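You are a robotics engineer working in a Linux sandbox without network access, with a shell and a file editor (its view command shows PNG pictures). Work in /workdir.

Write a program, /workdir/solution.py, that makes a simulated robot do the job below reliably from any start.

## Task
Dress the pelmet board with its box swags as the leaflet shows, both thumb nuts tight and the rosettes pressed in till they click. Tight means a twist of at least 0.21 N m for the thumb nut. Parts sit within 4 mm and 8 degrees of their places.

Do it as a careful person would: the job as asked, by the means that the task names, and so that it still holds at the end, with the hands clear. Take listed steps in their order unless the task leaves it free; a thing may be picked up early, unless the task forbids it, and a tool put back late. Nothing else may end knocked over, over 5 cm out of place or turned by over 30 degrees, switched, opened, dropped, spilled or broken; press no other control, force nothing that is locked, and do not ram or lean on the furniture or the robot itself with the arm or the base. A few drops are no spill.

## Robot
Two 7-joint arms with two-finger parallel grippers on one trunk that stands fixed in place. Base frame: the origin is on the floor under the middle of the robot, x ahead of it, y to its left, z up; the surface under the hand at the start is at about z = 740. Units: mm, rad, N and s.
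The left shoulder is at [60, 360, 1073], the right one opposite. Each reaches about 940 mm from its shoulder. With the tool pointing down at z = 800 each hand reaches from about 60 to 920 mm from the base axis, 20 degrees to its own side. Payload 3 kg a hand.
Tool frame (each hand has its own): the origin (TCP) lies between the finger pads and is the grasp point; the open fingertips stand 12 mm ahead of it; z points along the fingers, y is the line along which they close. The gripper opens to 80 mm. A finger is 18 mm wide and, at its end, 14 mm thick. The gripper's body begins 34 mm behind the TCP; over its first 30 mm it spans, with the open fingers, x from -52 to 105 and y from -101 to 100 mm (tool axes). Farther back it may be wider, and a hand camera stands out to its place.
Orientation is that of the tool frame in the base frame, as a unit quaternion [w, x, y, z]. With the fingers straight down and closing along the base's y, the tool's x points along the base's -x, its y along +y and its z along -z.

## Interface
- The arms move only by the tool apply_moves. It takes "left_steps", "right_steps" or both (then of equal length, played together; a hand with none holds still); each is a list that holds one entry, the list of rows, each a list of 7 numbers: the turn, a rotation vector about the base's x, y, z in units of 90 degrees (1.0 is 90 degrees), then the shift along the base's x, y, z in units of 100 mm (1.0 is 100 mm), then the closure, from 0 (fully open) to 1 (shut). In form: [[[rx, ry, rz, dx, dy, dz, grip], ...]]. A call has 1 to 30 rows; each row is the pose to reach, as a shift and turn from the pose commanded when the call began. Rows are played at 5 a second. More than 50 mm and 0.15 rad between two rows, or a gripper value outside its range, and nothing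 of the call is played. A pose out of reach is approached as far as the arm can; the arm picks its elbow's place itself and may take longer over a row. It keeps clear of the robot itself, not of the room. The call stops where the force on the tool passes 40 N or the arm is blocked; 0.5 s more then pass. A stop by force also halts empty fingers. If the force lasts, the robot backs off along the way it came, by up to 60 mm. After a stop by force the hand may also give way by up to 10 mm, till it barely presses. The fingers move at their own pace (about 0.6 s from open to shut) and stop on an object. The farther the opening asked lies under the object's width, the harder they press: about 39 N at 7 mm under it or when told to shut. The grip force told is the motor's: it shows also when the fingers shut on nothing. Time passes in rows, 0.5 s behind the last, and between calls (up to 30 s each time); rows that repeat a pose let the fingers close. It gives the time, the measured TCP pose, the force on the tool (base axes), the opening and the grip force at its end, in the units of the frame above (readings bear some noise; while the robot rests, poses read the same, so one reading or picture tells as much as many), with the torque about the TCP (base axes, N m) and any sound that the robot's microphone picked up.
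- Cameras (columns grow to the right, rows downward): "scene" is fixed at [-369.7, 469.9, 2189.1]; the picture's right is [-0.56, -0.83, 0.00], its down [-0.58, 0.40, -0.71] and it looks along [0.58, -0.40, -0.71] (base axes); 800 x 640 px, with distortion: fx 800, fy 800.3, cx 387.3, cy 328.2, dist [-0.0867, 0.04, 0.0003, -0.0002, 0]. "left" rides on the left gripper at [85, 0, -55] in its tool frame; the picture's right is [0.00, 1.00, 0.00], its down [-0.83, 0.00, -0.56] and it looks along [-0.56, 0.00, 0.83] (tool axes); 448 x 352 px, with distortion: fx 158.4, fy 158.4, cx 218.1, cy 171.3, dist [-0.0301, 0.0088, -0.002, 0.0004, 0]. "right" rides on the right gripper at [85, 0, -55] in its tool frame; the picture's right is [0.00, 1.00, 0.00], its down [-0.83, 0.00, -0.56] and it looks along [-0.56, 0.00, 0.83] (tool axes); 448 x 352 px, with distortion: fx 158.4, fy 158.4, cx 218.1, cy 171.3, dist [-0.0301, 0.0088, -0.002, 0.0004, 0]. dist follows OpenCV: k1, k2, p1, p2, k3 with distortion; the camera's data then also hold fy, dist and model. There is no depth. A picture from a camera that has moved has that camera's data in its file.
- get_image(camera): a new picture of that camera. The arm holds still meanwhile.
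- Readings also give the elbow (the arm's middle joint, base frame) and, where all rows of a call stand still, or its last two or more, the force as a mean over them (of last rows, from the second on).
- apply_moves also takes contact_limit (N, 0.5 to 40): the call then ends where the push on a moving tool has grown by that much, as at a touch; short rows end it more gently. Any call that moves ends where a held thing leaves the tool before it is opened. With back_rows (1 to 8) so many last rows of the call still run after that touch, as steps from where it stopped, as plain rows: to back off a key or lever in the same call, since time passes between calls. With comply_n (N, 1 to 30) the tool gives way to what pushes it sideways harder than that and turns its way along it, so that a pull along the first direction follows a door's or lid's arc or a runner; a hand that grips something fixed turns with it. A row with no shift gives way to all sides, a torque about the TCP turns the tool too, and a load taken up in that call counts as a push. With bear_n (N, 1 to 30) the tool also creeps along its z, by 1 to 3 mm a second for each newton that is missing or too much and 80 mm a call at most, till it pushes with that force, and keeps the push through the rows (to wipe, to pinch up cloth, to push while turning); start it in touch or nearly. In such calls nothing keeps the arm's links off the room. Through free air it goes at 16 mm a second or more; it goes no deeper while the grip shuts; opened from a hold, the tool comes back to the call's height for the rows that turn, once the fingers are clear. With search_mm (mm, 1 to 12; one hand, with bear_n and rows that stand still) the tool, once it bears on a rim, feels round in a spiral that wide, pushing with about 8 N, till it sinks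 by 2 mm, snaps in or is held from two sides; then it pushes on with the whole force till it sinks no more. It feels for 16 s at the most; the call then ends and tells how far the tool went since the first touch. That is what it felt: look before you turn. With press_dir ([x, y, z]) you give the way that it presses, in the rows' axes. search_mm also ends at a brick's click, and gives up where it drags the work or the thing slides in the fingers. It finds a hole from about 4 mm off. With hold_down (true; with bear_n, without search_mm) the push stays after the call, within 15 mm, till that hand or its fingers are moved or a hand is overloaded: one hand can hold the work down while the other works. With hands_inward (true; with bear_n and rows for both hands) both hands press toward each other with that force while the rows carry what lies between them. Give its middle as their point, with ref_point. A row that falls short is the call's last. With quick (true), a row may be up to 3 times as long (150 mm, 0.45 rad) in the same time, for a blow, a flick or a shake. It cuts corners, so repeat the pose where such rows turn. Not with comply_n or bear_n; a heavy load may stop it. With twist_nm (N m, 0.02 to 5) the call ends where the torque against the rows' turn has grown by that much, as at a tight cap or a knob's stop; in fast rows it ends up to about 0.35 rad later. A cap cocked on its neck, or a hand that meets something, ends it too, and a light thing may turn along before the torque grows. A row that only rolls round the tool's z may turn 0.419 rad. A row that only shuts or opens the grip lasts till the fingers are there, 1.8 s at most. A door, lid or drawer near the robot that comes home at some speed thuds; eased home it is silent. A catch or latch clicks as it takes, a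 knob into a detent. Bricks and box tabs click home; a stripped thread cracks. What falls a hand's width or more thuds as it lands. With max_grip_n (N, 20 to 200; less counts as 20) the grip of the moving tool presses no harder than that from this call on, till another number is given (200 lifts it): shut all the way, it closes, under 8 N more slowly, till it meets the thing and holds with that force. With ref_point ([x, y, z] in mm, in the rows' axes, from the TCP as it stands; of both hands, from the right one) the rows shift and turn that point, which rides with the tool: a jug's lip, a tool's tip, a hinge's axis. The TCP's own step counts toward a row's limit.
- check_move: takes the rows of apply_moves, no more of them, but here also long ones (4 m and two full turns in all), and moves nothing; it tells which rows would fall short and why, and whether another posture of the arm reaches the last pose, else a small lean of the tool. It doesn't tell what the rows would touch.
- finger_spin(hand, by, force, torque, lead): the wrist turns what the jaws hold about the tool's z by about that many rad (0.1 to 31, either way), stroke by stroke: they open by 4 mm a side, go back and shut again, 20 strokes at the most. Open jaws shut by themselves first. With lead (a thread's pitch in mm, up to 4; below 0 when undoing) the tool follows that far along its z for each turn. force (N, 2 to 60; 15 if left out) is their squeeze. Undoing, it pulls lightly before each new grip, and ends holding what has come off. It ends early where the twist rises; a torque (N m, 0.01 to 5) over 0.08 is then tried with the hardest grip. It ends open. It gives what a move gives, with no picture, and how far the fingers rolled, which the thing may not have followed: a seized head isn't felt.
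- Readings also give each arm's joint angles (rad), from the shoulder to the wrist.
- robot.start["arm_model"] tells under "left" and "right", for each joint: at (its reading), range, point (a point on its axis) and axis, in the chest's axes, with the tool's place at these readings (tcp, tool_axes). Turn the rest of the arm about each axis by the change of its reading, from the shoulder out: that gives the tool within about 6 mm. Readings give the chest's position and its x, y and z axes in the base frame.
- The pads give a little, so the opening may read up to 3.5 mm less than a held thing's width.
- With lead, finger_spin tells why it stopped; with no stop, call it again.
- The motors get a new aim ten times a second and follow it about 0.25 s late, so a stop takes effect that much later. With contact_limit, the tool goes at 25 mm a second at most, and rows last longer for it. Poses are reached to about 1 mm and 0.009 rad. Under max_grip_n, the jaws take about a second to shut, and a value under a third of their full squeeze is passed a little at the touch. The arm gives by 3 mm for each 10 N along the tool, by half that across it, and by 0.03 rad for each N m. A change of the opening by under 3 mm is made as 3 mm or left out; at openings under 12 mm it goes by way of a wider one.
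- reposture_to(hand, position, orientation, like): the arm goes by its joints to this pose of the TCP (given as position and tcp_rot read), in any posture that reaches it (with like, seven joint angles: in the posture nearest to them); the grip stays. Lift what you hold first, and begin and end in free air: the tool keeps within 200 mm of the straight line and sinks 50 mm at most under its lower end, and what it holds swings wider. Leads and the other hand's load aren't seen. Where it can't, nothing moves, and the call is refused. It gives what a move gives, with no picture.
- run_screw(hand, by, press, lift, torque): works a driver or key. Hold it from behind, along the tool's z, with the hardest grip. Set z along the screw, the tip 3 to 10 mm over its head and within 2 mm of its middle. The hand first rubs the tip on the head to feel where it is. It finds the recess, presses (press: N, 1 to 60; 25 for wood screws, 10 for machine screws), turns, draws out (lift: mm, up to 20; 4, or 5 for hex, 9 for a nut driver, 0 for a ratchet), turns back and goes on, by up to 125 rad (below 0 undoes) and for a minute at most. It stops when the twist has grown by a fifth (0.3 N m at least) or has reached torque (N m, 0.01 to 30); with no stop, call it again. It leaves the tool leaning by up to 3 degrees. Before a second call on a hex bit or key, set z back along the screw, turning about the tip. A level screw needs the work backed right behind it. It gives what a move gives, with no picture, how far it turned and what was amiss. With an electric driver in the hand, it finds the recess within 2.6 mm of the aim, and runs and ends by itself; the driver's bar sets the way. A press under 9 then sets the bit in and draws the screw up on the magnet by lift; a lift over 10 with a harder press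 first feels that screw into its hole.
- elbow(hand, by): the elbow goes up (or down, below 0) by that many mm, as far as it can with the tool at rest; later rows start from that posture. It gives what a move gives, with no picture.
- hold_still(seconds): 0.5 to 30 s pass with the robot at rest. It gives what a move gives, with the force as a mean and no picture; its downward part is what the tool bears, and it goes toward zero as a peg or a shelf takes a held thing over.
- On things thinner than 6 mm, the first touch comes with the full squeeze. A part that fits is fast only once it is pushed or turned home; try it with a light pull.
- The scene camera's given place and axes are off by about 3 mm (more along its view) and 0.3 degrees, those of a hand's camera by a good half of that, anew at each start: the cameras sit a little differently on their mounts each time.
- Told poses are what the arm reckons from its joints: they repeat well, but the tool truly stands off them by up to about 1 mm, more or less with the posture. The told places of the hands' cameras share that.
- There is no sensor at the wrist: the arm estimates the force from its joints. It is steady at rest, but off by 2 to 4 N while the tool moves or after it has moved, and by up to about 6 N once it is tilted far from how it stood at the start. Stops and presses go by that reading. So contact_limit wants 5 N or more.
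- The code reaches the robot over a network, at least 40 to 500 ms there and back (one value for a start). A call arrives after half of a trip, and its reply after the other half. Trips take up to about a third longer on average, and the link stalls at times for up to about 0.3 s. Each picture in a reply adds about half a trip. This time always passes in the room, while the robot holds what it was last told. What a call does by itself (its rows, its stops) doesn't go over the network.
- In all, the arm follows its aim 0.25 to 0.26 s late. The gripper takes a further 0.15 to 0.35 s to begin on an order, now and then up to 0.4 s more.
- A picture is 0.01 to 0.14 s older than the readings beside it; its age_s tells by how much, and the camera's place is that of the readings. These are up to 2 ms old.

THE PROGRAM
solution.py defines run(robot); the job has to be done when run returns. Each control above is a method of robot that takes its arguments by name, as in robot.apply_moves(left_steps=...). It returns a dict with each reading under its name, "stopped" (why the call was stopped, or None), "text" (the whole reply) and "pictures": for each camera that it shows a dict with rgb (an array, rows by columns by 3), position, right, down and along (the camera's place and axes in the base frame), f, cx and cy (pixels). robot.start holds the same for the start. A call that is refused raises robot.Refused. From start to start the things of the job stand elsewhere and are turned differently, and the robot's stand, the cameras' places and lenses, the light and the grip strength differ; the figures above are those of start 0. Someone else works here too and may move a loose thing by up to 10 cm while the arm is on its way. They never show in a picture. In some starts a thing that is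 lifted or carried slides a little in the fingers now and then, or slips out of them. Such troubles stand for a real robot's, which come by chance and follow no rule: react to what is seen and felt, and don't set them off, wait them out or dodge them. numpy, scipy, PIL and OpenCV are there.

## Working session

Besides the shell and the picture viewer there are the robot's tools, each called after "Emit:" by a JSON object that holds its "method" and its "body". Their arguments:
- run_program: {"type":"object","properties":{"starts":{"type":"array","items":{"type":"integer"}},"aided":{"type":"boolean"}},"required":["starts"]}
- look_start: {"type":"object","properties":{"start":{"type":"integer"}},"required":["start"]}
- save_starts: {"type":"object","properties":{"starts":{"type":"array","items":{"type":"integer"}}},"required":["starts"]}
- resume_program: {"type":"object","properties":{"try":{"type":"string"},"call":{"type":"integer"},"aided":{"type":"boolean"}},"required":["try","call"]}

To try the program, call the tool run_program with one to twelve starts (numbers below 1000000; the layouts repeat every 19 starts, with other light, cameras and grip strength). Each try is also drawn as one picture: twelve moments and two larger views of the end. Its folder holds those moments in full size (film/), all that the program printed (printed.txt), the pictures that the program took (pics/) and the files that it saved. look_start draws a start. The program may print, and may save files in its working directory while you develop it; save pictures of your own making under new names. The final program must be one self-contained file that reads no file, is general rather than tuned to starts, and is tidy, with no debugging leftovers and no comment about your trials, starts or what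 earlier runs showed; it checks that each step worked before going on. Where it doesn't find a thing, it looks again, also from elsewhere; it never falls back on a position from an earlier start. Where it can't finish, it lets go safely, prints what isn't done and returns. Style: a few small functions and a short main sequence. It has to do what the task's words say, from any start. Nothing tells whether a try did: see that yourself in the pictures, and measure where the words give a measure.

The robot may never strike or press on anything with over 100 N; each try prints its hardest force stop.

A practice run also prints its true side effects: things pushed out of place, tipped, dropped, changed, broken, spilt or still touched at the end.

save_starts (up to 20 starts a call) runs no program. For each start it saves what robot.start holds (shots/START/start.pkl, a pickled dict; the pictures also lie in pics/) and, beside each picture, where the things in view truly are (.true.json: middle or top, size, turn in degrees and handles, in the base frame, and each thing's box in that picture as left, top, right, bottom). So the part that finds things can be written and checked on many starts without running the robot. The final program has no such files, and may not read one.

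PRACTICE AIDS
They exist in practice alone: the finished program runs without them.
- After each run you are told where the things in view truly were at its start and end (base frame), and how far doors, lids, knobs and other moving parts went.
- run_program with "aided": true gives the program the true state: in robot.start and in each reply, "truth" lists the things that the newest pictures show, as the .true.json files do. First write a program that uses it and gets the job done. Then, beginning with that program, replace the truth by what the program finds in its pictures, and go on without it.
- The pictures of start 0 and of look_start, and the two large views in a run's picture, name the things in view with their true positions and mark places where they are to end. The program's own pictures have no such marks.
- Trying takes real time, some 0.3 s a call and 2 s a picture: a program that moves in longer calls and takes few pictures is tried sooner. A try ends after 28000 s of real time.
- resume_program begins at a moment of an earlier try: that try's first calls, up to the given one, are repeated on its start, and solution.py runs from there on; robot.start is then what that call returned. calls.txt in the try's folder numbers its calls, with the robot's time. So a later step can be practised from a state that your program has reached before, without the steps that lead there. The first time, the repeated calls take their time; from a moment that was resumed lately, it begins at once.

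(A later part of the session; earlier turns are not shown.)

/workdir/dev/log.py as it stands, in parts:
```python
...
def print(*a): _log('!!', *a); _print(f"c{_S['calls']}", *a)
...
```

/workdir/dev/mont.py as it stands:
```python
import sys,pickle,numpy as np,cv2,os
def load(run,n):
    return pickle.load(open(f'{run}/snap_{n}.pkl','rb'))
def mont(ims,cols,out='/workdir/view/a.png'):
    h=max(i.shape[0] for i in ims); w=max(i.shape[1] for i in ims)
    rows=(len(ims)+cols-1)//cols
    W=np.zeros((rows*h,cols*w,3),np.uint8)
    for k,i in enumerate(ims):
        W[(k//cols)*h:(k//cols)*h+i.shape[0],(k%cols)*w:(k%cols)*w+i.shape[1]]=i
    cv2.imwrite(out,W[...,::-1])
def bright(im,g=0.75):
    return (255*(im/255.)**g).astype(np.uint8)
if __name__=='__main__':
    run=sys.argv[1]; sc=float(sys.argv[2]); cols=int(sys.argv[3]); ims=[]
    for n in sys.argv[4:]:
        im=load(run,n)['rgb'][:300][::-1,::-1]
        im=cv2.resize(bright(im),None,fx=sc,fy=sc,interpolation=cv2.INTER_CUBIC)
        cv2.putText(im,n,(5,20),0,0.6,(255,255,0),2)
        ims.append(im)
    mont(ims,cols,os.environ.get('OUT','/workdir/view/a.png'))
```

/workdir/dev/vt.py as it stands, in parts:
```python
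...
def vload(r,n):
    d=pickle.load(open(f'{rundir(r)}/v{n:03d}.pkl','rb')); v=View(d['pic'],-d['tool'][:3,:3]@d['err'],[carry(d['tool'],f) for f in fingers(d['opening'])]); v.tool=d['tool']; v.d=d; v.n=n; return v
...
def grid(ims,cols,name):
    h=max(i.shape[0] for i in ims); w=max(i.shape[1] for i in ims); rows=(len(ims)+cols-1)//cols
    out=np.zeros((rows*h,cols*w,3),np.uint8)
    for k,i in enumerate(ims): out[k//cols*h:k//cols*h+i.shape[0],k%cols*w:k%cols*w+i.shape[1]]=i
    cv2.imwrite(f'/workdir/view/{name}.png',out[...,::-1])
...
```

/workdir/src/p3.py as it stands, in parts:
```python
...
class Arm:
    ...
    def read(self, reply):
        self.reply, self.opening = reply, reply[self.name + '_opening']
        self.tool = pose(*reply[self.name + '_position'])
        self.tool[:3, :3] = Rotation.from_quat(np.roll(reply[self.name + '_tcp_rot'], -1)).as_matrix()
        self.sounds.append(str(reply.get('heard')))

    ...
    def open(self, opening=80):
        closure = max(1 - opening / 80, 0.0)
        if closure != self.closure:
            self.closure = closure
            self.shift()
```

```bash
cd /workdir && cat src/p6.py; cat dev/log.py dev/drop.py dev/x26.py dev/x24.py dev/rl.sh dev/sub.py
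```

```text
# ---------------------------------------------------------------- the steps

FRONT_X = -125        # the strip is gripped with its holes this far before the pegs
NUT_ROW_X = -195      # nuts that lie in its way wait this far before the pegs
THREAD_LEAD, THREAD_RUN = 1.25, 7.3
NUT_GRIP, NUT_WIDTH = pose(z=2.3) @ DOWN, 29
TIGHT = 0.4           # N m


def plate_grips(bench, kind):
    """Across the plate's depth, beside the stud that stands behind a swag; or leaning, for a long reach."""
    plate = kind.shape[0].points
    centre, (depth, length, _) = plate[:, 0].mean(), np.ptp(plate, axis=0)
    aside = 24 if kind is SWAG else 0
    grips = [Grip(arm, pose(centre, aside * arm.side, 5, yaw=-90 * arm.side) @ DOWN, depth) for arm in bench.arms]
    if kind is BELL:
        grips += bench.for_both(pose(centre + 4, 0, 6, yaw=180, pitch=-25) @ DOWN, length)
    return grips


def unrack(bench, kind, lookouts, seat):
    """Takes a swag, tail or bell off its rack and along the front of the board, no higher than it has to go."""
    part, = bench.find(kind, lookouts)
    grip = bench.choose(plate_grips(bench, kind), part, seat)
    part = home_in(grip.arm, kind, part, raised(grip.tool, 45))
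    load, side = Load(kind, part, grip), np.sign(bench.local(part)[1])
    if kind is SWAG:
        route = [part @ pose(-6, 0, 25), part @ pose(-6, -190 * side, 25)]
    elif kind is BELL:
        route = [part @ pose(-80, 0, 25), seat @ pose(-70, 0, 10)]
    else:
        route = [part @ pose(-42, 0, 25), part @ pose(-80, -20 * side, 25, yaw=-25 * side), seat @ pose(-70, 0, 10, yaw=-25 * side)]
    load.carry(raised(part, 22), *route)
    return load


def hang(bench, kind, y, lookouts):
    """Hangs a swag, tail or bell on the two pegs around y."""
    def locate(view):
        pegs = fit(view, peg_shape([peg for peg in PEG_YS if abs(peg - y) < 40]), bench.board, FIXED)
        return (pegs.pose if pegs.shares.max() > 0.6 else bench.board) @ pose(0, y, PLATE_SEAT)

    seat = bench.board @ pose(0, y, PLATE_SEAT)
    before = seat @ pose(-42, 0, 26)
    try:
        load = unrack(bench, kind, lookouts, seat)
        load.carry(before)
    except Lost:
        load = retrieve(bench, kind, plate_grips(bench, kind), before)
    seat = load.put_on(locate, engage=11, span=18)
    load.release()
    check_placed(load.arm, kind, seat)
    bench.placed.append((kind, seat))


def grip_nut(bench, nut, place, near):
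    """Grips a nut, turned so that the hand keeps clear of the bench and of the parts near it."""
    grip = bench.choose(bench.for_both(NUT_GRIP, NUT_WIDTH), nut, place)
    turns = np.array([pose(yaw=yaw) for yaw in sorted(range(-90, 91, 15), key=abs)])
    for looked in (False, True):
        nuts = bench.board @ pose(*bench.local(nut)) @ turns
        free = clearance(hand(NUT_WIDTH), nuts @ NUT_GRIP, bench.obstacles(near)[1:]).clip(0, 8)
        if free.max() < 2:
            raise Lost('the thumb nut lies in a corner')
        nut = nuts[free.argmax()]
        if not looked:
            nut = home_in(grip.arm, NUT, nut, raised(NUT_GRIP, 45))
    return Load(NUT, nut, grip)


def clear_nuts(bench, strip):
    """Moves the nuts out of the way of the strip, and of the hand that draws and grips it."""
    strip_y = bench.local(strip)[1]
    for _ in range(TRIES):
        nuts = bench.find(NUT, TABLE_LOOKOUTS, 2)
        blocking = [nut for nut in nuts if bench.local(nut)[0] < bench.local(strip)[0]
                    and (bench.local(nut)[0] > NUT_ROW_X + 12 or abs(bench.local(nut)[1] - strip_y) < 100)]
        if not blocking:
            return
        others = [nut for nut in nuts if nut is not blocking[0]]
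        places = [bench.board @ pose(NUT_ROW_X, strip_y + y, NUT.rest) for y in (125, -125, 190, -190)]
        place = min(places, key=lambda T: distance(T, blocking[0]) + 1000 * any(distance(T, nut) < 60 for nut in others))
        load = grip_nut(bench, blocking[0], place, [(STRIP, strip)] + [(NUT, nut) for nut in others])
        load.carry(raised(load.origin, 22), raised(place, 22))
        load.set_down(place)
    raise Trouble('the nuts stay in the way of the strip')


def draw_forward(bench, strip):
    """Hooks the open fingers behind the strip and draws it along its battens."""
    arm, hook, _ = bench.choose(bench.for_both(pose(13, 0, 9.4, pitch=-35) @ DOWN), strip)
    if bench.placed and clearance(hand(80), (strip @ pose(9, 0, 12) @ hook)[None], bodies(bench.placed)) < 2:
        raise Lost('the strip lies under the drapes')
    arm.open()
    strip = home_in(arm, STRIP, strip, pose(-50, 0, 65) @ DOWN)
    arm.move(strip @ pose(-25, 0, 20) @ hook, stride=20)
    arm.creep(strip @ pose(3, 0, 12) @ hook)
    arm.creep(strip @ pose(9) @ hook)
    end = bench.board @ pose(FRONT_X, bench.local(strip)[1], STRIP.rest)
    try:
        arm.move(end @ pose(5) @ hook, stride=4, contact_limit=20)
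    finally:
        arm.move(arm.tool @ inv(hook) @ pose(3, 0, 20) @ hook, stride=10)
        arm.move(end @ pose(5, 0, 50) @ DOWN)


def free_strip(bench):
    """Brings the strip so far from the board that the hand can grip it under the hung parts."""
    for _ in range(TRIES):
        strip, = bench.find(STRIP, TABLE_LOOKOUTS)
        clear_nuts(bench, strip)
        if bench.local(strip)[0] < FRONT_X + 3 and abs(heading(inv(bench.board) @ strip)) < 2.5:
            return strip
        draw_forward(bench, strip)
    raise Trouble('the strip does not come forward')


def strip_grip(bench):
    """Across the strip, off its middle so that the hand passes beside the bell."""
    grips = [Grip(arm, pose(-13, 60 * arm.side, 3.4, yaw=-90 * arm.side) @ DOWN, 52) for arm in bench.arms]
    return bench.choose(grips, bench.board @ pose(STUD_X, 0, STRIP_SEAT))


def survey(bench):
    """Finds the board, and measures it as the hand that will lay the strip on its studs sees it."""
    bench.find_board()
    arm, tool, _ = strip_grip(bench)
    arm.travel(bench.board @ pose(-10, 0, 70) @ tool)
    pegs = fit(arm.look(), peg_shape(PEG_YS), bench.board, FIXED[:5] + (0.5,))
    if np.sum(pegs.shares > 0.7) < 4:
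        raise Trouble('the pegs are not to be seen')
    bench.board = pegs.pose


def lay_strip(bench):
    """Threads the strip onto both studs, aiming a little to either side after a miss, and lets it down."""
    seat = bench.board @ pose(STUD_X, 0, STRIP_SEAT)
    aims, before = (seat @ pose(y=y) for y in (0, -1, 1, 0)), seat @ pose(-20, 0, 42)
    try:
        strip, grip = free_strip(bench), strip_grip(bench)
        strip = home_in(grip.arm, STRIP, strip, pose(-12, 0, 40) @ grip.tool)
        load = Load(STRIP, strip, grip)
        load.carry(raised(strip, 22), strip @ pose(-8, 0, 35), seat @ pose(-160, 0, 42), before)
    except Lost:
        load = retrieve(bench, STRIP, [strip_grip(bench)], before)
    load.put_on(lambda view: next(aims), engage=26, span=STUD_Y)
    load.arm.sink(load.height_over(seat, 0) + 1, force=11)
    load.release()
    check_placed(load.arm, STRIP, seat)
    bench.placed.append((STRIP, seat))


def see_strip(bench, view):
    """The pose of the strip on its studs."""
    strip = fit(view, strip_shape(stud=13.5), bench.board @ pose(STUD_X, 0, STRIP_SEAT), FIXED[:5] + (0.3,))
    if strip.shares[0] < 0.4:
        raise Trouble('the strip is not to be seen on the board')
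    return strip.pose


def set_nut(bench, side):
    """Slips a nut over the plain end of a stud."""
    start = pose(0, side * STUD_Y, NUT_SEAT + THREAD_RUN)
    seat = bench.board @ pose(STUD_X, 0, STRIP_SEAT) @ start
    try:
        loose = 2 - sum(kind is NUT for kind, _ in bench.placed)
        nut = min(bench.find(NUT, TABLE_LOOKOUTS, loose), key=lambda T: bench.local(T)[0])
        load = grip_nut(bench, nut, seat, [])
        foot = bench.board @ pose(-115, bench.local(nut)[1].clip(-STUD_Y, STUD_Y), NUT.rest + 22)
        load.carry(raised(load.origin, 22), foot, raised(foot, seat[2, 3] + 28 - foot[2, 3]), raised(seat, 28))
    except Lost:
        load = retrieve(bench, NUT, bench.for_both(NUT_GRIP, NUT_WIDTH), raised(seat, 28))
    seat = load.put_on(lambda view: see_strip(bench, view) @ start, engage=6)
    load.release()
    check_placed(load.arm, NUT, seat)
    bench.placed.append((NUT, raised(seat, -THREAD_RUN)))


def tighten(bench, side):
    """Spins the nut down its stud, stroke by stroke, till the wrist feels it tight."""
    seat = bench.board @ pose(STUD_X, side * STUD_Y, STRIP_SEAT + NUT_SEAT)
    arm = bench.choose(bench.for_both(NUT_GRIP), seat).arm
    arm.open(46)
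    arm.travel(raised(seat @ NUT_GRIP, 50))
    view = arm.look()
    nut = max((fit(view, NUT.shape, raised(seat, height), SEATED) for height in (0, THREAD_RUN)),
              key=lambda found: found.shares.mean())
    if not is_a(NUT, view, nut):
        raise Trouble('the thumb nut is not on its stud')
    axis = bench.board @ pose(*bench.local(nut.pose)) @ NUT_GRIP
    arm.creep(axis)
    for _ in range(6):
        stopped = arm.call('finger_spin', hand=arm.name, by=31, lead=THREAD_LEAD, torque=TIGHT, force=15)
        arm.closure = 1 - arm.opening / 80
        if stopped:
            break
        arm.move(raised(axis, arm.tool[2, 3] - axis[2, 3]))
    check_placed(arm, NUT, seat)
    if 'torque' not in str(stopped):
        raise Trouble('the thumb nut does not get tight')


def set_rosette(bench, side):
    """Takes a rosette by its arm and sets its peg into a square hole of the strip."""
    socket = pose(SOCKET_X, side * SOCKET_Y, ROSETTE_SEAT)
    seat = bench.board @ pose(STUD_X, 0, STRIP_SEAT) @ socket
    before = seat @ pose(-10, -30 * side, 40)
    grips = [grip for lean in (0, -6) for grip in bench.for_both(pose(1.8, 0, -2.8, pitch=lean) @ pose(z=12) @ DOWN, 12)]
    try:
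        part, = bench.find(ROSETTE, rack_lookouts(-1, 1))
        grip = bench.choose(grips, part, seat)
        load = Load(ROSETTE, home_in(grip.arm, ROSETTE, part, raised(grip.tool, 50)), grip, touch=True)
        load.carry(raised(part, 22), raised(part, before[2, 3] - part[2, 3]), before)
    except Lost:
        load = retrieve(bench, ROSETTE, grips, before)
    bench.sounds.clear()
    seat = load.put_on(lambda view: see_strip(bench, view) @ socket, engage=10)
    load.release()
    check_placed(load.arm, ROSETTE, seat)
    bench.placed.append((ROSETTE, seat))


def press_rosette(bench, side):
    """Presses on the rosette's arm with the shut fingertips, ever harder, till it clicks."""
    if bench.clicked():
        return
    seat = bench.board @ pose(STUD_X + SOCKET_X, side * SOCKET_Y, STRIP_SEAT + ROSETTE_SEAT)
    arm, tips, _ = bench.choose(bench.for_both(pose(z=12) @ DOWN), seat)
    arm.travel(raised(seat @ tips, 30))
    arm.open(0)
    arm.creep(raised(seat @ tips, 7))
    arm.sink(10, force=5)
    for force in (12, 18, 27):
        if not bench.clicked():
            arm.bear(force)
    check_placed(arm, ROSETTE, seat)
    if not bench.clicked():
        raise Trouble('the rosette does not click in')


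def attempt(step, bench, *arguments):
    """Does a step. Where that goes wrong, it puts down what is held and begins anew."""
    for tries_left in reversed(range(TRIES + 2)):
        try:
            return step(bench, *arguments)
        except Trouble as trouble:
            print(f'{trouble}; {tries_left} more tries')
            for arm in bench.arms:
                if arm.load:
                    with suppress(Trouble):
                        arm.load.put_back(bench.board)
            if not tries_left:
                raise


STEPS = [('finding the board', survey),
         ('drawing the strip forward', free_strip),
         ('the left swag', hang, SWAG, SWAG_Y, rack_lookouts(1)),
         ('the right swag', hang, SWAG, -SWAG_Y, rack_lookouts(-1)),
         ('the bell', hang, BELL, 0, rack_lookouts(1, -1)),
         ('the left tail', hang, TAILS[1], TAIL_Y, rack_lookouts(1)),
         ('the right tail', hang, TAILS[-1], -TAIL_Y, rack_lookouts(-1)),
         ('the cover strip', lay_strip),
         ('the right thumb nut', set_nut, -1),
         ('tightening it', tighten, -1),
         ('the left thumb nut', set_nut, 1),
         ('tightening it', tighten, 1),
         ('the left rosette', set_rosette, 1),
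         ('pressing it in', press_rosette, 1),
         ('the right rosette', set_rosette, -1),
         ('pressing it in', press_rosette, -1)]


def run(robot):
    bench = Bench(robot)
    for number, (_, step, *arguments) in enumerate(STEPS):
        try:
            attempt(step, bench, *arguments)
        except (Trouble, robot.Refused) as trouble:
            print(f'Gave up: {trouble}. Not done:', ', '.join(name for name, *_ in STEPS[number:]))
            break
    for arm in bench.arms:
        with suppress(Trouble, robot.Refused):
            arm.park()


# ================= development logging (not part of the final program) =================
import pickle, sys
np.set_printoptions(suppress=True, precision=2, linewidth=200)
_LOG = open('log.txt', 'w', buffering=1)
_print = print
def _log(*a): _print(*a, file=_LOG)
_S = {'n': 0, 'bench': None, 'calls': 0, 'truth': {}}
def _six(T): return np.r_[T[:3, 3], Rotation.from_matrix(T[:3, :3]).as_rotvec(degrees=True)]
def _loc(T):
    b = _S['bench']
    return _six(T if b is None or b.board is None else inv(b.board) @ T)
_call, _view, _fit, _attempt, _binit, _search = Arm.call, Arm.view, fit, attempt, Bench.__init__, search
def _Bench(self, robot):
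    _binit(self, robot); _S['bench'] = self; _truth(self.arms[0], robot.start)
Bench.__init__ = _Bench
def call(self, control, **a):
    try: r = _call(self, control, **a); _S['calls'] += 1
    except self.robot.Refused as e: _log('!! refused', control, e); raise
    l = self.reply; who = sys._getframe(2).f_code.co_name
    q = l[self.name + '_joint angles']
    if q[3] > 3.0: _log(f"      q c{_S['calls']} {who}", np.array(q), _loc(self.tool)[:3])
    if r or l.get('heard') or control == 'finger_spin' or who in ('sink', 'open', 'bear'):
        _log(f"  c{_S['calls']} t{l['clock']:.0f} {self.name[0]} {who}/{control[:6]}", _loc(self.tool @ DOWN), 'F', l[self.name + '_force'], 'o', self.opening, l.get('heard') or '', (r or '').replace('the force on the tool changed by as much as was asked', 'touch').replace('stopped in ', '').split(';')[0][:110], l.get('fingers rolled') or '')
    return r
def _truth(self, l):
    for t in l.get('truth', []):
        old = _S['truth'].setdefault(t['name'], [])
        c = np.r_[t['centre'], t['yaw'], t['tilt']]
        if not any(norm(o[:3] - c[:3]) < 1.5 and abs(o[4] - c[4]) < 1.5 for o in old):
            old.append(c)
            if _S['calls'] > 1: _log('      TRUTH', t['name'], c, 'tool', self.tool[:3, 3])
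Arm.call = call
def look(self):
    l = self.robot.get_image(camera=self.name); _S['calls'] += 1
    self.picture = l['pictures'][self.name]; old = self.tool
    self.tool = camera_pose(self.picture) @ self.mount
    if distance(old, self.tool) > 1.2: _log('      drift', _six(inv(old) @ self.tool))
    self.truth = l.get('truth'); _truth(self, l)
    return self.view()
Arm.look = look
def view(self):
    v = _view(self); _S['n'] += 1; v.n = _S['n']
    pickle.dump(dict(pic=self.picture, tool=self.tool, err=self.eye_error(), hand=self.name, opening=self.opening, board=_S['bench'].board, truth=getattr(self, 'truth', None)), open(f'v{v.n:03d}.pkl', 'wb'))
    return v
Arm.view = view
def fit(view, shape, guess, slack):
    f = _fit(view, shape, guess, slack); who = sys._getframe(1).f_code.co_name
    if who == '<listcomp>': who = 'measure'
    if who == '<genexpr>': who = 'onstud'
    if slack is FIRM: who = 'firm'
    if who not in ('search', 'view', 'is_a', 'firm'):
        _log(f"  c{_S['calls']} v{view.n} {who}", 'at', _loc(f.pose) if who not in ('measure', 'firm') else '', 'moved', _six(inv(guess) @ f.pose), f.shares)
        _S.setdefault('fits', []).append((view.n, who, [tuple(o) for o in shape], guess, slack, f.pose)); pickle.dump(_S['fits'], open('fits.pkl', 'wb'))
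    return f
def search(view, shape, *a, **k):
    r = _search(view, shape, *a, **k)
    if sys._getframe(2).f_code.co_name != '<listcomp>': _log(f"  c{_S['calls']} v{view.n} search", ' | '.join(f'{_loc(f.pose)[[0, 1, 5]].round(1)} {f.shares.round(1)}' for f in r[:3]))
    return r
def attempt(step, bench, *a):
    _log('==', step.__name__, [getattr(x, 'name', x) for x in a[:2]], 'call', _S['calls'])
    r = _attempt(step, bench, *a)
    if step is survey: _log('   board', _six(bench.board), 'eye', [arm.eye_error() for arm in bench.arms])
    return r
def print(*a): _log('!!', *a); _print(f"c{_S['calls']}", *a)
_measure = Load.measure
def measure(self, view):
    _S.setdefault('held', []).append((view.n, self.kind.name, self.arm.name, self.held.copy(), self.arm.opening)); pickle.dump(_S['held'], open('held.pkl', 'wb'))
    return _measure(self, view)
Load.measure = measure
import time
_find_fallen, _plan, _recheck, _match, _sight = find_fallen, plan, recheck, match, sight
def _desc(kind, T):
    L = inv(_S['bench'].board) @ T
    return f"centre {carry(L, middle(kind))[0].round(0)} up {L[2, :3].round(2)}"
def _true(kind, T):
    c = carry(T, middle(kind))[0]; ts = [t for arm in _S['bench'].arms for t in getattr(arm, 'truth', None) or [] if kind.name in t['name']]
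    if not ts: return ''
    t = min(ts, key=lambda t: norm(t['centre'] - c))
    return f"TRUE {carry(inv(_S['bench'].board), t['centre'])[0].round(0)} tilt {t['tilt']} vs {np.degrees(np.arccos(T[2, 2])):.0f}"
def sight(view, kind, parts):
    _S['parts'] = [(k.name, k.body, T) for k, T in parts]; return _sight(view, kind, parts)
def match(sights, kind, poses, *a, **k):
    t = time.process_time(); T, q = _match(sights, kind, poses, *a, **k)
    _log(f"  c{_S['calls']} match v{[v.n for v, _ in sights]} q {q:.2f}", _desc(kind, T), _true(kind, T), ('moved %s' % _six(inv(poses[0]) @ T).round(1)) if len(poses) < 9 else '', f'{time.process_time() - t:.0f}s')
    _S.setdefault('matches', []).append(([v.n for v, _ in sights], kind.name, kind.body, None, T, poses[0], [np.int8(c[0] * 100) for _, c in sights], _S.get('parts'), [v.in_front for v, _ in sights])); pickle.dump(_S['matches'], open('matches.pkl', 'wb'))
    return T, q
def recheck(kind, part, sights, plane):
    T = _recheck(kind, part, sights, plane)
    _log(f"  c{_S['calls']} match v{[v.n for v, _ in sights]} RE", _desc(kind, T), _true(kind, T), 'moved %s' % _six(inv(part) @ T).round(0))
    _S.setdefault('matches', []).append(([v.n for v, _ in sights], kind.name, kind.body, None, T, part, [np.int8(c[0] * 100) for _, c in sights], _S.get('parts'), [v.in_front for v, _ in sights])); pickle.dump(_S['matches'], open('matches.pkl', 'wb'))
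    return T
def plan(bench, kind, part, goals, obstacles):
    t = time.process_time()
    _S.setdefault('plans', []).append((kind.name, kind.body, part, [(g.arm.name, g.tool, g.width) for g in goals], obstacles, bench.board, {k: bench.arms[0].robot.start[k] for k in bench.arms[0].robot.start if k != 'truth'})); pickle.dump(_S['plans'], open('plans.pkl', 'wb'))
    chain, route = _plan(bench, kind, part, goals, obstacles)
    _log('   PLAN', [(g.arm.name[0], g.tool[:3, 3].round(0).tolist(), g.tool[:3, 2].round(1).tolist(), round(g.width)) for g in chain], 'down', (part @ chain[0].tool)[:3, 2].round(2), 'out', (_S['bench'].local(route[1]) - _S['bench'].local(part)).round(0), f'{time.process_time() - t:.0f}s')
    return chain, route


# ================= drop injector (experiments only) =================
import zlib
_D = {'plan': {}, 'rng': None}
_LEN = {'swag': 380, 'bell': 530, 'tail': 250, 'cover strip': 370, 'thumb nut': 420, 'rosette': 420}
_move = Arm.move
def _drop_move(self, goal, stride=40, **options):
    load = self.load
    if load is None or sys._getframe(1).f_code.co_name != 'carry' or sys._getframe(2).f_code.co_name in ('retrieve', 'clear_nuts'): return _move(self, goal, stride, **options)
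    if not hasattr(load, 'left'):
        load.left = _D['rng'].uniform(0.12, 1) * _LEN[load.kind.name] if _D['plan'].pop(load.kind.name, 0) else 1e9
    d = distance(self.tool, goal)
    if d < load.left: load.left -= d; return _move(self, goal, stride, **options)
    shift, turn = gap(self.tool, goal); rows = int(max(d / 35, norm(turn) / 7)) + 1
    whole = np.r_[turn / 90, shift / 100]; at = int(load.left / d * rows); loose = 1 - min(load.grip.width + 14, 80) / 80
    path = [(whole * min(r, at + 2, rows) / rows).tolist() + [loose if r > at else 1.0] for r in range(1, at + 5)]
    self.call('apply_moves', **{self.name + '_steps': [path]})
    self.call('hold_still', seconds=1.5)
    _log('   DROP', load.kind.name, 'near', _loc(self.tool @ load.held)[:3].round(0), 'call', _S['calls'])
    self.closure = loose; self.open(0)
    raise Trouble('the held thing left the tool')
Arm.move = _drop_move
def _seed(robot): _D['rng'] = np.random.default_rng(zlib.crc32(np.asarray(robot.start['pictures']['right']['position']).tobytes()))
def _run(robot, steps, names):
    _seed(robot); bench = Bench(robot)
    for number in steps:
        _, step, *a = STEPS[number]
        name = a[0].name if step is hang else {lay_strip: 'cover strip', set_nut: 'thumb nut', set_rosette: 'rosette'}.get(step)
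        _D['plan'] = {name: 1} if name in names else {}; _D['kind'] = None
        try: attempt(step, bench, *a)
        except (Trouble, Enough) as t:
            _print('GAVE UP', number, t); _D['kind'] = None
            if number < 8: break
    else: _print('ALL DONE')
_retrieve = retrieve
class Enough(Exception): pass
def retrieve(bench, kind, *a):
    _D['n'] = _D.get('n', 0) + 1 if _D.get('kind') is kind else 1
    _D['kind'] = kind
    if _D['n'] > 2: raise Enough('enough')
    return _retrieve(bench, kind, *a)

def run(robot): _run(robot, (0, 1, 2, 3, 4, 5, 6, 7, 8, 9, 10, 12, 13, 14, 15), ('thumb nut', 'rosette'))

def run(robot): _run(robot, range(7), ('bell', 'tail'))
#!/bin/sh
# recovery lines of a run
for d in /workdir/runs/$1*; do echo "--- $(basename $d)"; grep -E "DROP|match|PLAN|!!|row [0-9]" $d/log.txt | grep -v "sink/" | sed -E 's/match v\[[0-9, ]*, ([0-9]+)\]/m v\1/; s/ +/ /g; s/\.0([],])/\1/g; s/\[ /[/g; s/\. / /g' | cut -c1-${2:-170}; done
def sub(f,a,b):
    f='/workdir/'+f; s=open(f).read(); assert s.count(a)==1,(f,a,s.count(a)); open(f,'w').write(s.replace(a,b))
def between(f,a,b,new):
    f='/workdir/'+f; s=open(f).read(); assert s.count(a)==1,(f,a,s.count(a)); i=s.index(a); k=s.index(b,i) if b else len(s); open(f,'w').write(s[:i]+new+s[k:])
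```

```bash
cd /workdir && grep -n -E "== set_nut" runs/052_start13/log.txt | head; awk '/== set_nut/{c++} c==1' runs/052_start13/log.txt | head -40 | cut -c1-230
```

```text
115:== set_nut [-1] call 210
147:== set_nut [1] call 259
== set_nut [-1] call 210
  c211 t389 r open/apply_ [ 14.02 -59.8   70.51   2.06  -2.06  89.92] F [0.5, -1.0, -0.1] o 79.8   
  c214 v45 search [-194.4 -109.9    0. ] [1. 1.] | [-196.1  141.     0. ] [1. 1.] | [ -77.8 -138.    -0. ] [0.2 0.4]
  c217 v46 home_in at [-195.53  142.1  -170.54    0.     -0.      0.  ] moved [ 0.55  1.12  0.32  0.   -0.    0.  ] [1.   0.95]
  c218 t401 r open/apply_ [-195.85  141.14 -123.59   -0.2     0.     -0.3 ] F [1.8, -1.1, -1.7] o 46.8   
  c220 t406 r open/apply_ [-195.25  141.26 -167.89    0.26    0.11    0.28] F [1.2, 0.1, -0.7] o 27.4   
   DROP thumb nut near [-115.  110. -149.] call 223
  c224 t414 r open/apply_ [-114.69  110.06 -146.21   -0.2     0.11   -0.07] F [1.5, 0.6, -0.2] o 0.0   
!! the held thing left the tool; 5 more tries
  c225 t416 r open/apply_ [-114.69  110.06 -146.21   -0.2     0.11   -0.07] F [1.3, 0.6, -0.2] o 38.1   
  c226 t418 r open/apply_ [-114.69  110.06 -146.21   -0.2     0.11   -0.18] F [1.4, 0.5, -0.1] o 80.1   
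      TRUTH thumb nut [ 608.  -32.  747. -111.    0.] tool [ 606.49 -148.58 1034.68]
  c229 v47 search [-130.1  117.     0. ] [1. 1.] | [-194.3 -109.6    0. ] [1. 1.] | [-79.7 152.2   0. ] [0.5 0. ]
  c232 v48 home_in at [-194.4  -108.44 -170.68    0.     -0.     -0.01] moved [-0.09  1.19  0.19  0.   -0.   -0.01] [1.  0.9]
  c233 t429 r open/apply_ [-194.54 -109.16 -123.41   -0.09    0.11    0.16] F [1.7, -0.3, -3.3] o 47.0   
  c235 t434 r open/apply_ [-194.14 -108.44 -168.41   -0.09    0.11    0.16] F [1.4, 0.3, -1.4] o 29.1   
      TRUTH thumb nut [ 766. -260.  990.  -94.    0.] tool [ 764.64 -258.78  999.47]
  c240 v49 measure at  moved [-0.41  0.07 -0.14 -0.    0.01 -0.  ] [0.73 0.6 ]
  c240 v49 see_strip at [26.93  0.2  22.92 -0.   -0.    0.13] moved [-0.37  0.2   0.62 -0.   -0.    0.13] [0.99 0.   0.38 0.   0.8 ]
  c243 t448 r sink/apply_ [  26.96 -110.3    48.19    0.37   -0.23    0.16] F [-0.3, -2.9, 4.7] o 29.1   
  c244 t451 r open/apply_ [  26.96 -110.3    48.19    0.37   -0.23    0.16] F [2.8, -0.1, -2.0] o 38.1   
      TRUTH thumb nut [ 764. -260.  964.  -93.    0.] tool [ 763.72 -257.84 1014.09]
  c246 v50 check_placed at [  27.18 -110.2    45.46    0.      0.01    0.14] moved [ 0.   -0.4   0.24  0.    0.01  0.01] [0.95 0.95]
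== tighten [-1] call 246
  c247 t454 r open/apply_ [  26.86 -109.32   88.69    0.37   -0.23    0.16] F [0.4, -0.3, -1.8] o 46.2   
  c251 v51 onstud at [  27.8  -110.16   43.9    -0.01   -0.05    0.01] moved [ 0.5  -0.16  6.6  -0.01 -0.05  0.01] [0.91 0.7 ]
  c251 v51 onstud at [  27.07 -110.15   44.89   -0.01   -0.02    0.01] moved [-0.23 -0.15  0.29 -0.01 -0.02  0.01] [0.91 0.75]
  c253 t526 r attempt/finger [  27.16 -110.3    42.99    0.54   -1.02 -100.61] F [1.0, -0.8, -0.9] o 45.4   17.453
  c255 t594 r attempt/finger [  27.26 -110.2    38.89   -0.63    0.42 -100.62] F [1.3, -0.8, -1.6] o 44.5   17.453
  c257 t633 r attempt/finger [  26.76 -110.69   38.39    0.26   -0.37   51.88] F [1.3, 0.1, -3.1] o 44.5  the twist at the wrist rose to the torque asked for 2.827
      TRUTH thumb nut [ 764. -260.  956. -104.    0.] tool [ 763.   -259.13 1008.47]
  c259 v52 check_placed at [  27.01 -110.27   37.51    0.02   -0.01    0.01] moved [-0.29 -0.27  0.21  0.02 -0.01  0.01] [0.91 0.75]
```

```bash
cd /workdir && for d in runs/052_start*; do echo "-- $d"; awk '/== set_nut/{p=1} /== set_rosette/{p=0} p' $d/log.txt | grep -E "DROP|TRUTH thumb|TRUTH.*nut|!!|==" | cut -c1-150 | uniq | head -14; done
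```

```text
-- runs/052_start1
== set_nut [-1] call 223
   DROP thumb nut near [-115. -106.   41.] call 238
!! the held thing left the tool; 5 more tries
      TRUTH thumb nut [ 620. -259.  747.  -87.    0.] tool [ 607.04 -150.84 1034.56]
      TRUTH thumb nut [ 765. -261.  991. -119.    0.] tool [ 764.33 -260.89  999.72]
      TRUTH thumb nut [ 764. -260.  964. -112.    0.] tool [ 764.46 -260.39 1014.15]
== tighten [-1] call 269
      TRUTH thumb nut [ 764. -260.  956. -122.    0.] tool [ 763.19 -260.49 1010.85]
== set_nut [1] call 282
!! the thumb nut lies out of reach; 5 more tries
!! the thumb nut lies out of reach; 4 more tries
-- runs/052_start12
== set_nut [-1] call 207
   DROP thumb nut near [-116.  110.  -54.] call 222
!! the held thing left the tool; 5 more tries
== tighten [-1] call 247
== set_nut [1] call 260
!! the thumb nut lies out of reach; 5 more tries
!! the thumb nut lies out of reach; 4 more tries
-- runs/052_start13
== set_nut [-1] call 210
   DROP thumb nut near [-115.  110. -149.] call 223
!! the held thing left the tool; 5 more tries
      TRUTH thumb nut [ 608.  -32.  747. -111.    0.] tool [ 606.49 -148.58 1034.68]
      TRUTH thumb nut [ 766. -260.  990.  -94.    0.] tool [ 764.64 -258.78  999.47]
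      TRUTH thumb nut [ 764. -260.  964.  -93.    0.] tool [ 763.72 -257.84 1014.09]
== tighten [-1] call 246
      TRUTH thumb nut [ 764. -260.  956. -104.    0.] tool [ 763.   -259.13 1008.47]
== set_nut [1] call 259
!! stopped in row 8 (right hand): the force on the tool passed its limit at 126 N (the readings are from after the stop); 5 more tries
!! stopped in row 8 (right hand): the force on the tool passed its limit at 110 N (the readings are from after the stop); 4 more tries
!! stopped in row 8 (right hand): the force on the tool passed its limit at 105 N (the readings are from after the stop); 3 more tries
!! stopped in row 8 (right hand): the force on the tool passed its limit at 84 N (the readings are from after the stop); 2 more tries
!! stopped in row 8 (right hand): the force on the tool passed its limit at 107 N (the readings are from after the stop); 1 more tries
-- runs/052_start3
== set_nut [-1] call 214
   DROP thumb nut near [-115. -101.  -86.] call 228
!! the held thing left the tool; 5 more tries
      TRUTH thumb nut [ 622. -252.  747. -101.    0.] tool [ 607.46 -151.29 1034.83]
!! stopped in row 3 (right hand): the held thing left the tool; 4 more tries
      TRUTH thumb nut [657. -93. 747. -58.   0.] tool [ 607.51 -150.98 1034.91]
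!! the thumb nut lies out of reach; 3 more tries
!! the thumb nut lies out of reach; 2 more tries
== tighten [-1] call 290
!! the thumb nut is not on its stud; 5 more tries
!! the thumb nut is not on its stud; 4 more tries
!! the thumb nut is not on its stud; 3 more tries
!! the thumb nut is not on its stud; 2 more tries
!! the thumb nut is not on its stud; 1 more tries
-- runs/052_start4
== set_nut [-1] call 214
   DROP thumb nut near [ -29. -110.   72.] call 230
!! the held thing left the tool; 5 more tries
      TRUTH thumb nut [ 685. -263.  747.  -95.    0.] tool [ 608.66 -149.92 1034.2 ]
      TRUTH thumb nut [ 765. -260.  991. -106.    1.] tool [ 765.52 -259.59  999.11]
      TRUTH thumb nut [ 764. -260.  964. -113.    0.] tool [ 764.79 -260.26 1016.52]
== tighten [-1] call 255
      TRUTH thumb nut [ 764. -260.  956. -124.    0.] tool [ 765.34 -259.18 1010.1 ]
== set_nut [1] call 268
!! the thumb nut lies out of reach; 5 more tries
!! the thumb nut lies out of reach; 4 more tries
-- runs/052_start6
== set_nut [-1] call 225
   DROP thumb nut near [-115.  111.  -21.] call 239
!! the held thing left the tool; 5 more tries
      TRUTH thumb nut [ 621.  -41.  747. -121.    0.] tool [ 607.  -150.7 1035.1]
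      TRUTH thumb nut [ 763. -260.  991.  -81.    0.] tool [ 763.04 -260.84 1000.09]
      TRUTH thumb nut [ 764. -260.  964.  -80.    0.] tool [ 763.3  -260.75 1014.89]
== tighten [-1] call 270
      TRUTH thumb nut [ 764. -260.  956.  -93.    0.] tool [ 763.26 -260.67 1010.82]
== set_nut [1] call 283
!! the thumb nut lies out of reach; 5 more tries
!! the thumb nut lies out of reach; 4 more tries
```

```bash
cd /workdir && python3 - <<'E'
import json,glob
for f in sorted(glob.glob('shots/0/pics/*scene*.true.json')):
    d=json.load(open(f))
    for t in (d if isinstance(d,list) else d.get('things',d)):
        print({k:v for k,v in t.items() if k not in('box',)})
E
cat dev/vt.py | head -60; ls runs/041_start9 | head -50 | tr '\n' ' '
```

```text
{'name': 'sample swag', 'centre': [587.0, 235.0, 815.0], 'size': [222.0, 43.0, 134.0], 'yaw': -90.0, 'tilt': 0, 'foot_top_z': [748.0, 882.0]}
{'name': 'sample swag', 'centre': [587.0, -535.0, 815.0], 'size': [222.0, 43.0, 134.0], 'yaw': -90.0, 'tilt': 0, 'foot_top_z': [748.0, 882.0]}
{'name': 'pleated tail', 'centre': [733.0, 160.0, 832.0], 'size': [64.0, 50.0, 171.0], 'yaw': -90.0, 'tilt': 0, 'foot_top_z': [747.0, 918.0]}
{'name': 'pleated tail', 'centre': [733.0, -460.0, 832.0], 'size': [64.0, 50.0, 171.0], 'yaw': -90.0, 'tilt': 0, 'foot_top_z': [747.0, 918.0]}
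{'name': 'fabric bell', 'centre': [732.0, 260.0, 858.0], 'size': [64.0, 53.0, 119.0], 'yaw': -90.0, 'tilt': 0, 'foot_top_z': [799.0, 918.0]}
{'name': 'cover strip', 'centre': [647.0, -173.0, 756.0], 'size': [472.0, 52.0, 12.0], 'yaw': -90.0, 'tilt': 0, 'foot_top_z': [750.0, 762.0]}
{'name': 'thumb nut', 'centre': [576.0, -149.0, 747.0], 'size': [30.0, 30.0, 15.0], 'yaw': -62.0, 'tilt': 0, 'foot_top_z': [740.0, 755.0]}
{'name': 'gold rosette', 'centre': [760.0, -554.0, 814.0], 'size': [44.0, 63.0, 44.0], 'yaw': -90.0, 'tilt': 1, 'foot_top_z': [792.0, 837.0]}
{'name': 'thumb nut', 'centre': [548.0, -91.0, 747.0], 'size': [30.0, 30.0, 15.0], 'yaw': -84.0, 'tilt': 0, 'foot_top_z': [740.0, 755.0]}
{'name': 'gold rosette', 'centre': [760.0, -626.0, 814.0], 'size': [44.0, 63.0, 44.0], 'yaw': -90.0, 'tilt': 1, 'foot_top_z': [792.0, 837.0]}
import sys,pickle,glob,numpy as np,cv2
np.set_printoptions(suppress=True,precision=2,linewidth=170)
sys.path.insert(0,'/workdir/dev')
from mont import mont,load,bright
src=''.join(open(f'/workdir/src/{n}.py').read() for n in ('p1','p1b','p2','p2b','p2c','p2d') if glob.glob(f'/workdir/src/{n}.py'))
exec(src)
def tcp(state,h):
    T=pose(*state[h+'_position']); q=state[h+'_tcp_rot']; T[:3,:3]=Rotation.from_quat([*q[1:],q[0]]).as_matrix(); return T
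def six(T): return np.r_[T[:3,3],Rotation.from_matrix(T[:3,:3]).as_rotvec(degrees=True)]
def overlay(view,items,sc=3,crop=True,pad=25,lab='',chan=None,size=None):
    im=(np.clip(view.rgb/1.7,0,1)**0.8*255).astype(np.uint8)
    if chan is not None:
        c=view.rgb@np.array(COLOURS[chan]); im=np.repeat(np.clip(128+c*200,0,255).astype(np.uint8)[...,None],3,2)
    pts=[]
    for shape,T in items:
        for o in shape:
            p,n,off,c=edges(view,o,T,2.5); px=view.project(carry(T,p)); pts.append(np.c_[px,(c>0.03)&(abs(off)<1)])
    pts=np.vstack(pts) if pts else np.zeros((0,3))
    x0,y0,x1,y1=0,0,448,300
    if crop and len(pts):
        x0,y0=np.maximum(pts[:,:2].min(0)-pad,0).astype(int); x1,y1=np.minimum(pts[:,:2].max(0)+pad,(448,300)).astype(int)
    if size: sc=min(size[0]/(x1-x0),size[1]/(y1-y0))
    im=cv2.resize(im[y0:y1,x0:x1],None,fx=sc,fy=sc,interpolation=cv2.INTER_CUBIC)
    for u,v,ok in pts:
        cv2.circle(im,(int(round(((u-x0+.5)*sc-.5)*16)),int(round(((v-y0+.5)*sc-.5)*16))),18,(0,255,0) if ok else (0,160,255),-1,cv2.LINE_AA,4)
    im=im[::-1,::-1].copy(); cv2.putText(im,lab,(4,14),0,0.45,(255,255,0),1)
    return im
def start(n): return pickle.load(open(f'/workdir/shots/{n}/start.pkl','rb'))

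def rundir(r):
    g=glob.glob(f'/workdir/runs/{r}') or glob.glob(f'/workdir/runs/{r}_*'); return g[0]
def vload(r,n):
    d=pickle.load(open(f'{rundir(r)}/v{n:03d}.pkl','rb')); v=View(d['pic'],-d['tool'][:3,:3]@d['err'],[carry(d['tool'],f) for f in fingers(d['opening'])]); v.tool=d['tool']; v.d=d; v.n=n; return v
def fits_of(r): return [(n,who,[Outline(*o) for o in sh],g,sl,p) for n,who,sh,g,sl,p in pickle.load(open(f'{rundir(r)}/fits.pkl','rb'))]
def grid(ims,cols,name):
    h=max(i.shape[0] for i in ims); w=max(i.shape[1] for i in ims); rows=(len(ims)+cols-1)//cols
    out=np.zeros((rows*h,cols*w,3),np.uint8)
    for k,i in enumerate(ims): out[k//cols*h:k//cols*h+i.shape[0],k%cols*w:k%cols*w+i.shape[1]]=i
    cv2.imwrite(f'/workdir/view/{name}.png',out[...,::-1])
def show(r,ns,name='a',cols=2,size=(700,480),crop=True,chan=None,first=True):
    F=fits_of(r); ims=[]
    for n in ns:
        v=vload(r,n); items=[];seen=set()
        for m,who,sh,g,sl,p in F:
            if m==n and not (first and who in seen): items.append((sh,p)); seen.add(who)
        ims.append(overlay(v,items,crop=crop and bool(items),lab=f'{r} v{n}',size=size,chan=chan))
    grid(ims,cols,name)
calls.txt film film.png fits.pkl log.txt pics printed.txt solution.py v001.pkl v002.pkl v003.pkl v004.pkl v005.pkl v006.pkl v007.pkl v008.pkl v009.pkl v010.pkl v011.pkl v012.pkl v013.pkl v014.pkl v015.pkl v016.pkl v017.pkl v018.pkl v019.pkl v020.pkl v021.pkl v022.pkl v023.pkl v024.pkl 
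```

```bash
cd /workdir && cat > dev/t11.py <<'E'
exec(open('/workdir/dev/vt.py').read())
ims=[]
for n in range(5,25):
    v=vload('041_start9',n); L=inv(v.d['board'])@v.tool
    print(n,L[:3,3].round(0),L[:3,2].round(1))
    im=(np.clip(v.rgb/1.7,0,1)**0.8*255).astype(np.uint8)[:290][::-1,::-1].copy(); cv2.putText(im,str(n),(4,14),0,0.5,(255,255,0),1); ims.append(im)
grid(ims,4,'a')
E
python3 dev/t11.py
```

```text
5 [-130. -280.  120.] [-0.  0. -1.]
6 [ -90. -270.   -0.] [ 0.7 -0.  -0.7]
7 [ -90. -271.   49.] [ 0.7  0.  -0.7]
8 [ -40. -440.   30.] [ 0.3  0.  -0.9]
9 [  20. -440.  -50.] [ 0.3  0.  -0.9]
10 [ -40. -439.   60.] [ 0.3 -0.  -0.9]
11 [-250. -386.   61.] [ 0.7  0.  -0.7]
12 [-260. -540.   60.] [ 0.7 -0.  -0.7]
13 [-121. -540.   60.] [-0.  0. -1.]
14 [-140. -530.  -20.] [ 0. -0. -1.]
15 [-140. -560.  100.] [ 0. -0. -1.]
16 [  21. -561.   60.] [-0. -0. -1.]
17 [  19. -560.  -30.] [-0. -0. -1.]
18 [-129.  400.  149.] [-0.  0. -1.]
19 [-70. 400.  40.] [ 0.7 -0.  -0.7]
20 [-61. 481.  20.] [ 0.7 -0.  -0.7]
21 [-59. 540. 100.] [ 0.  0. -1.]
22 [-20. 540.  10.] [-0.  0. -1.]
23 [-20. 540. 100.] [ 0.  0. -1.]
24 [-251.  386.  100.] [ 0.7 -0.  -0.7]
```

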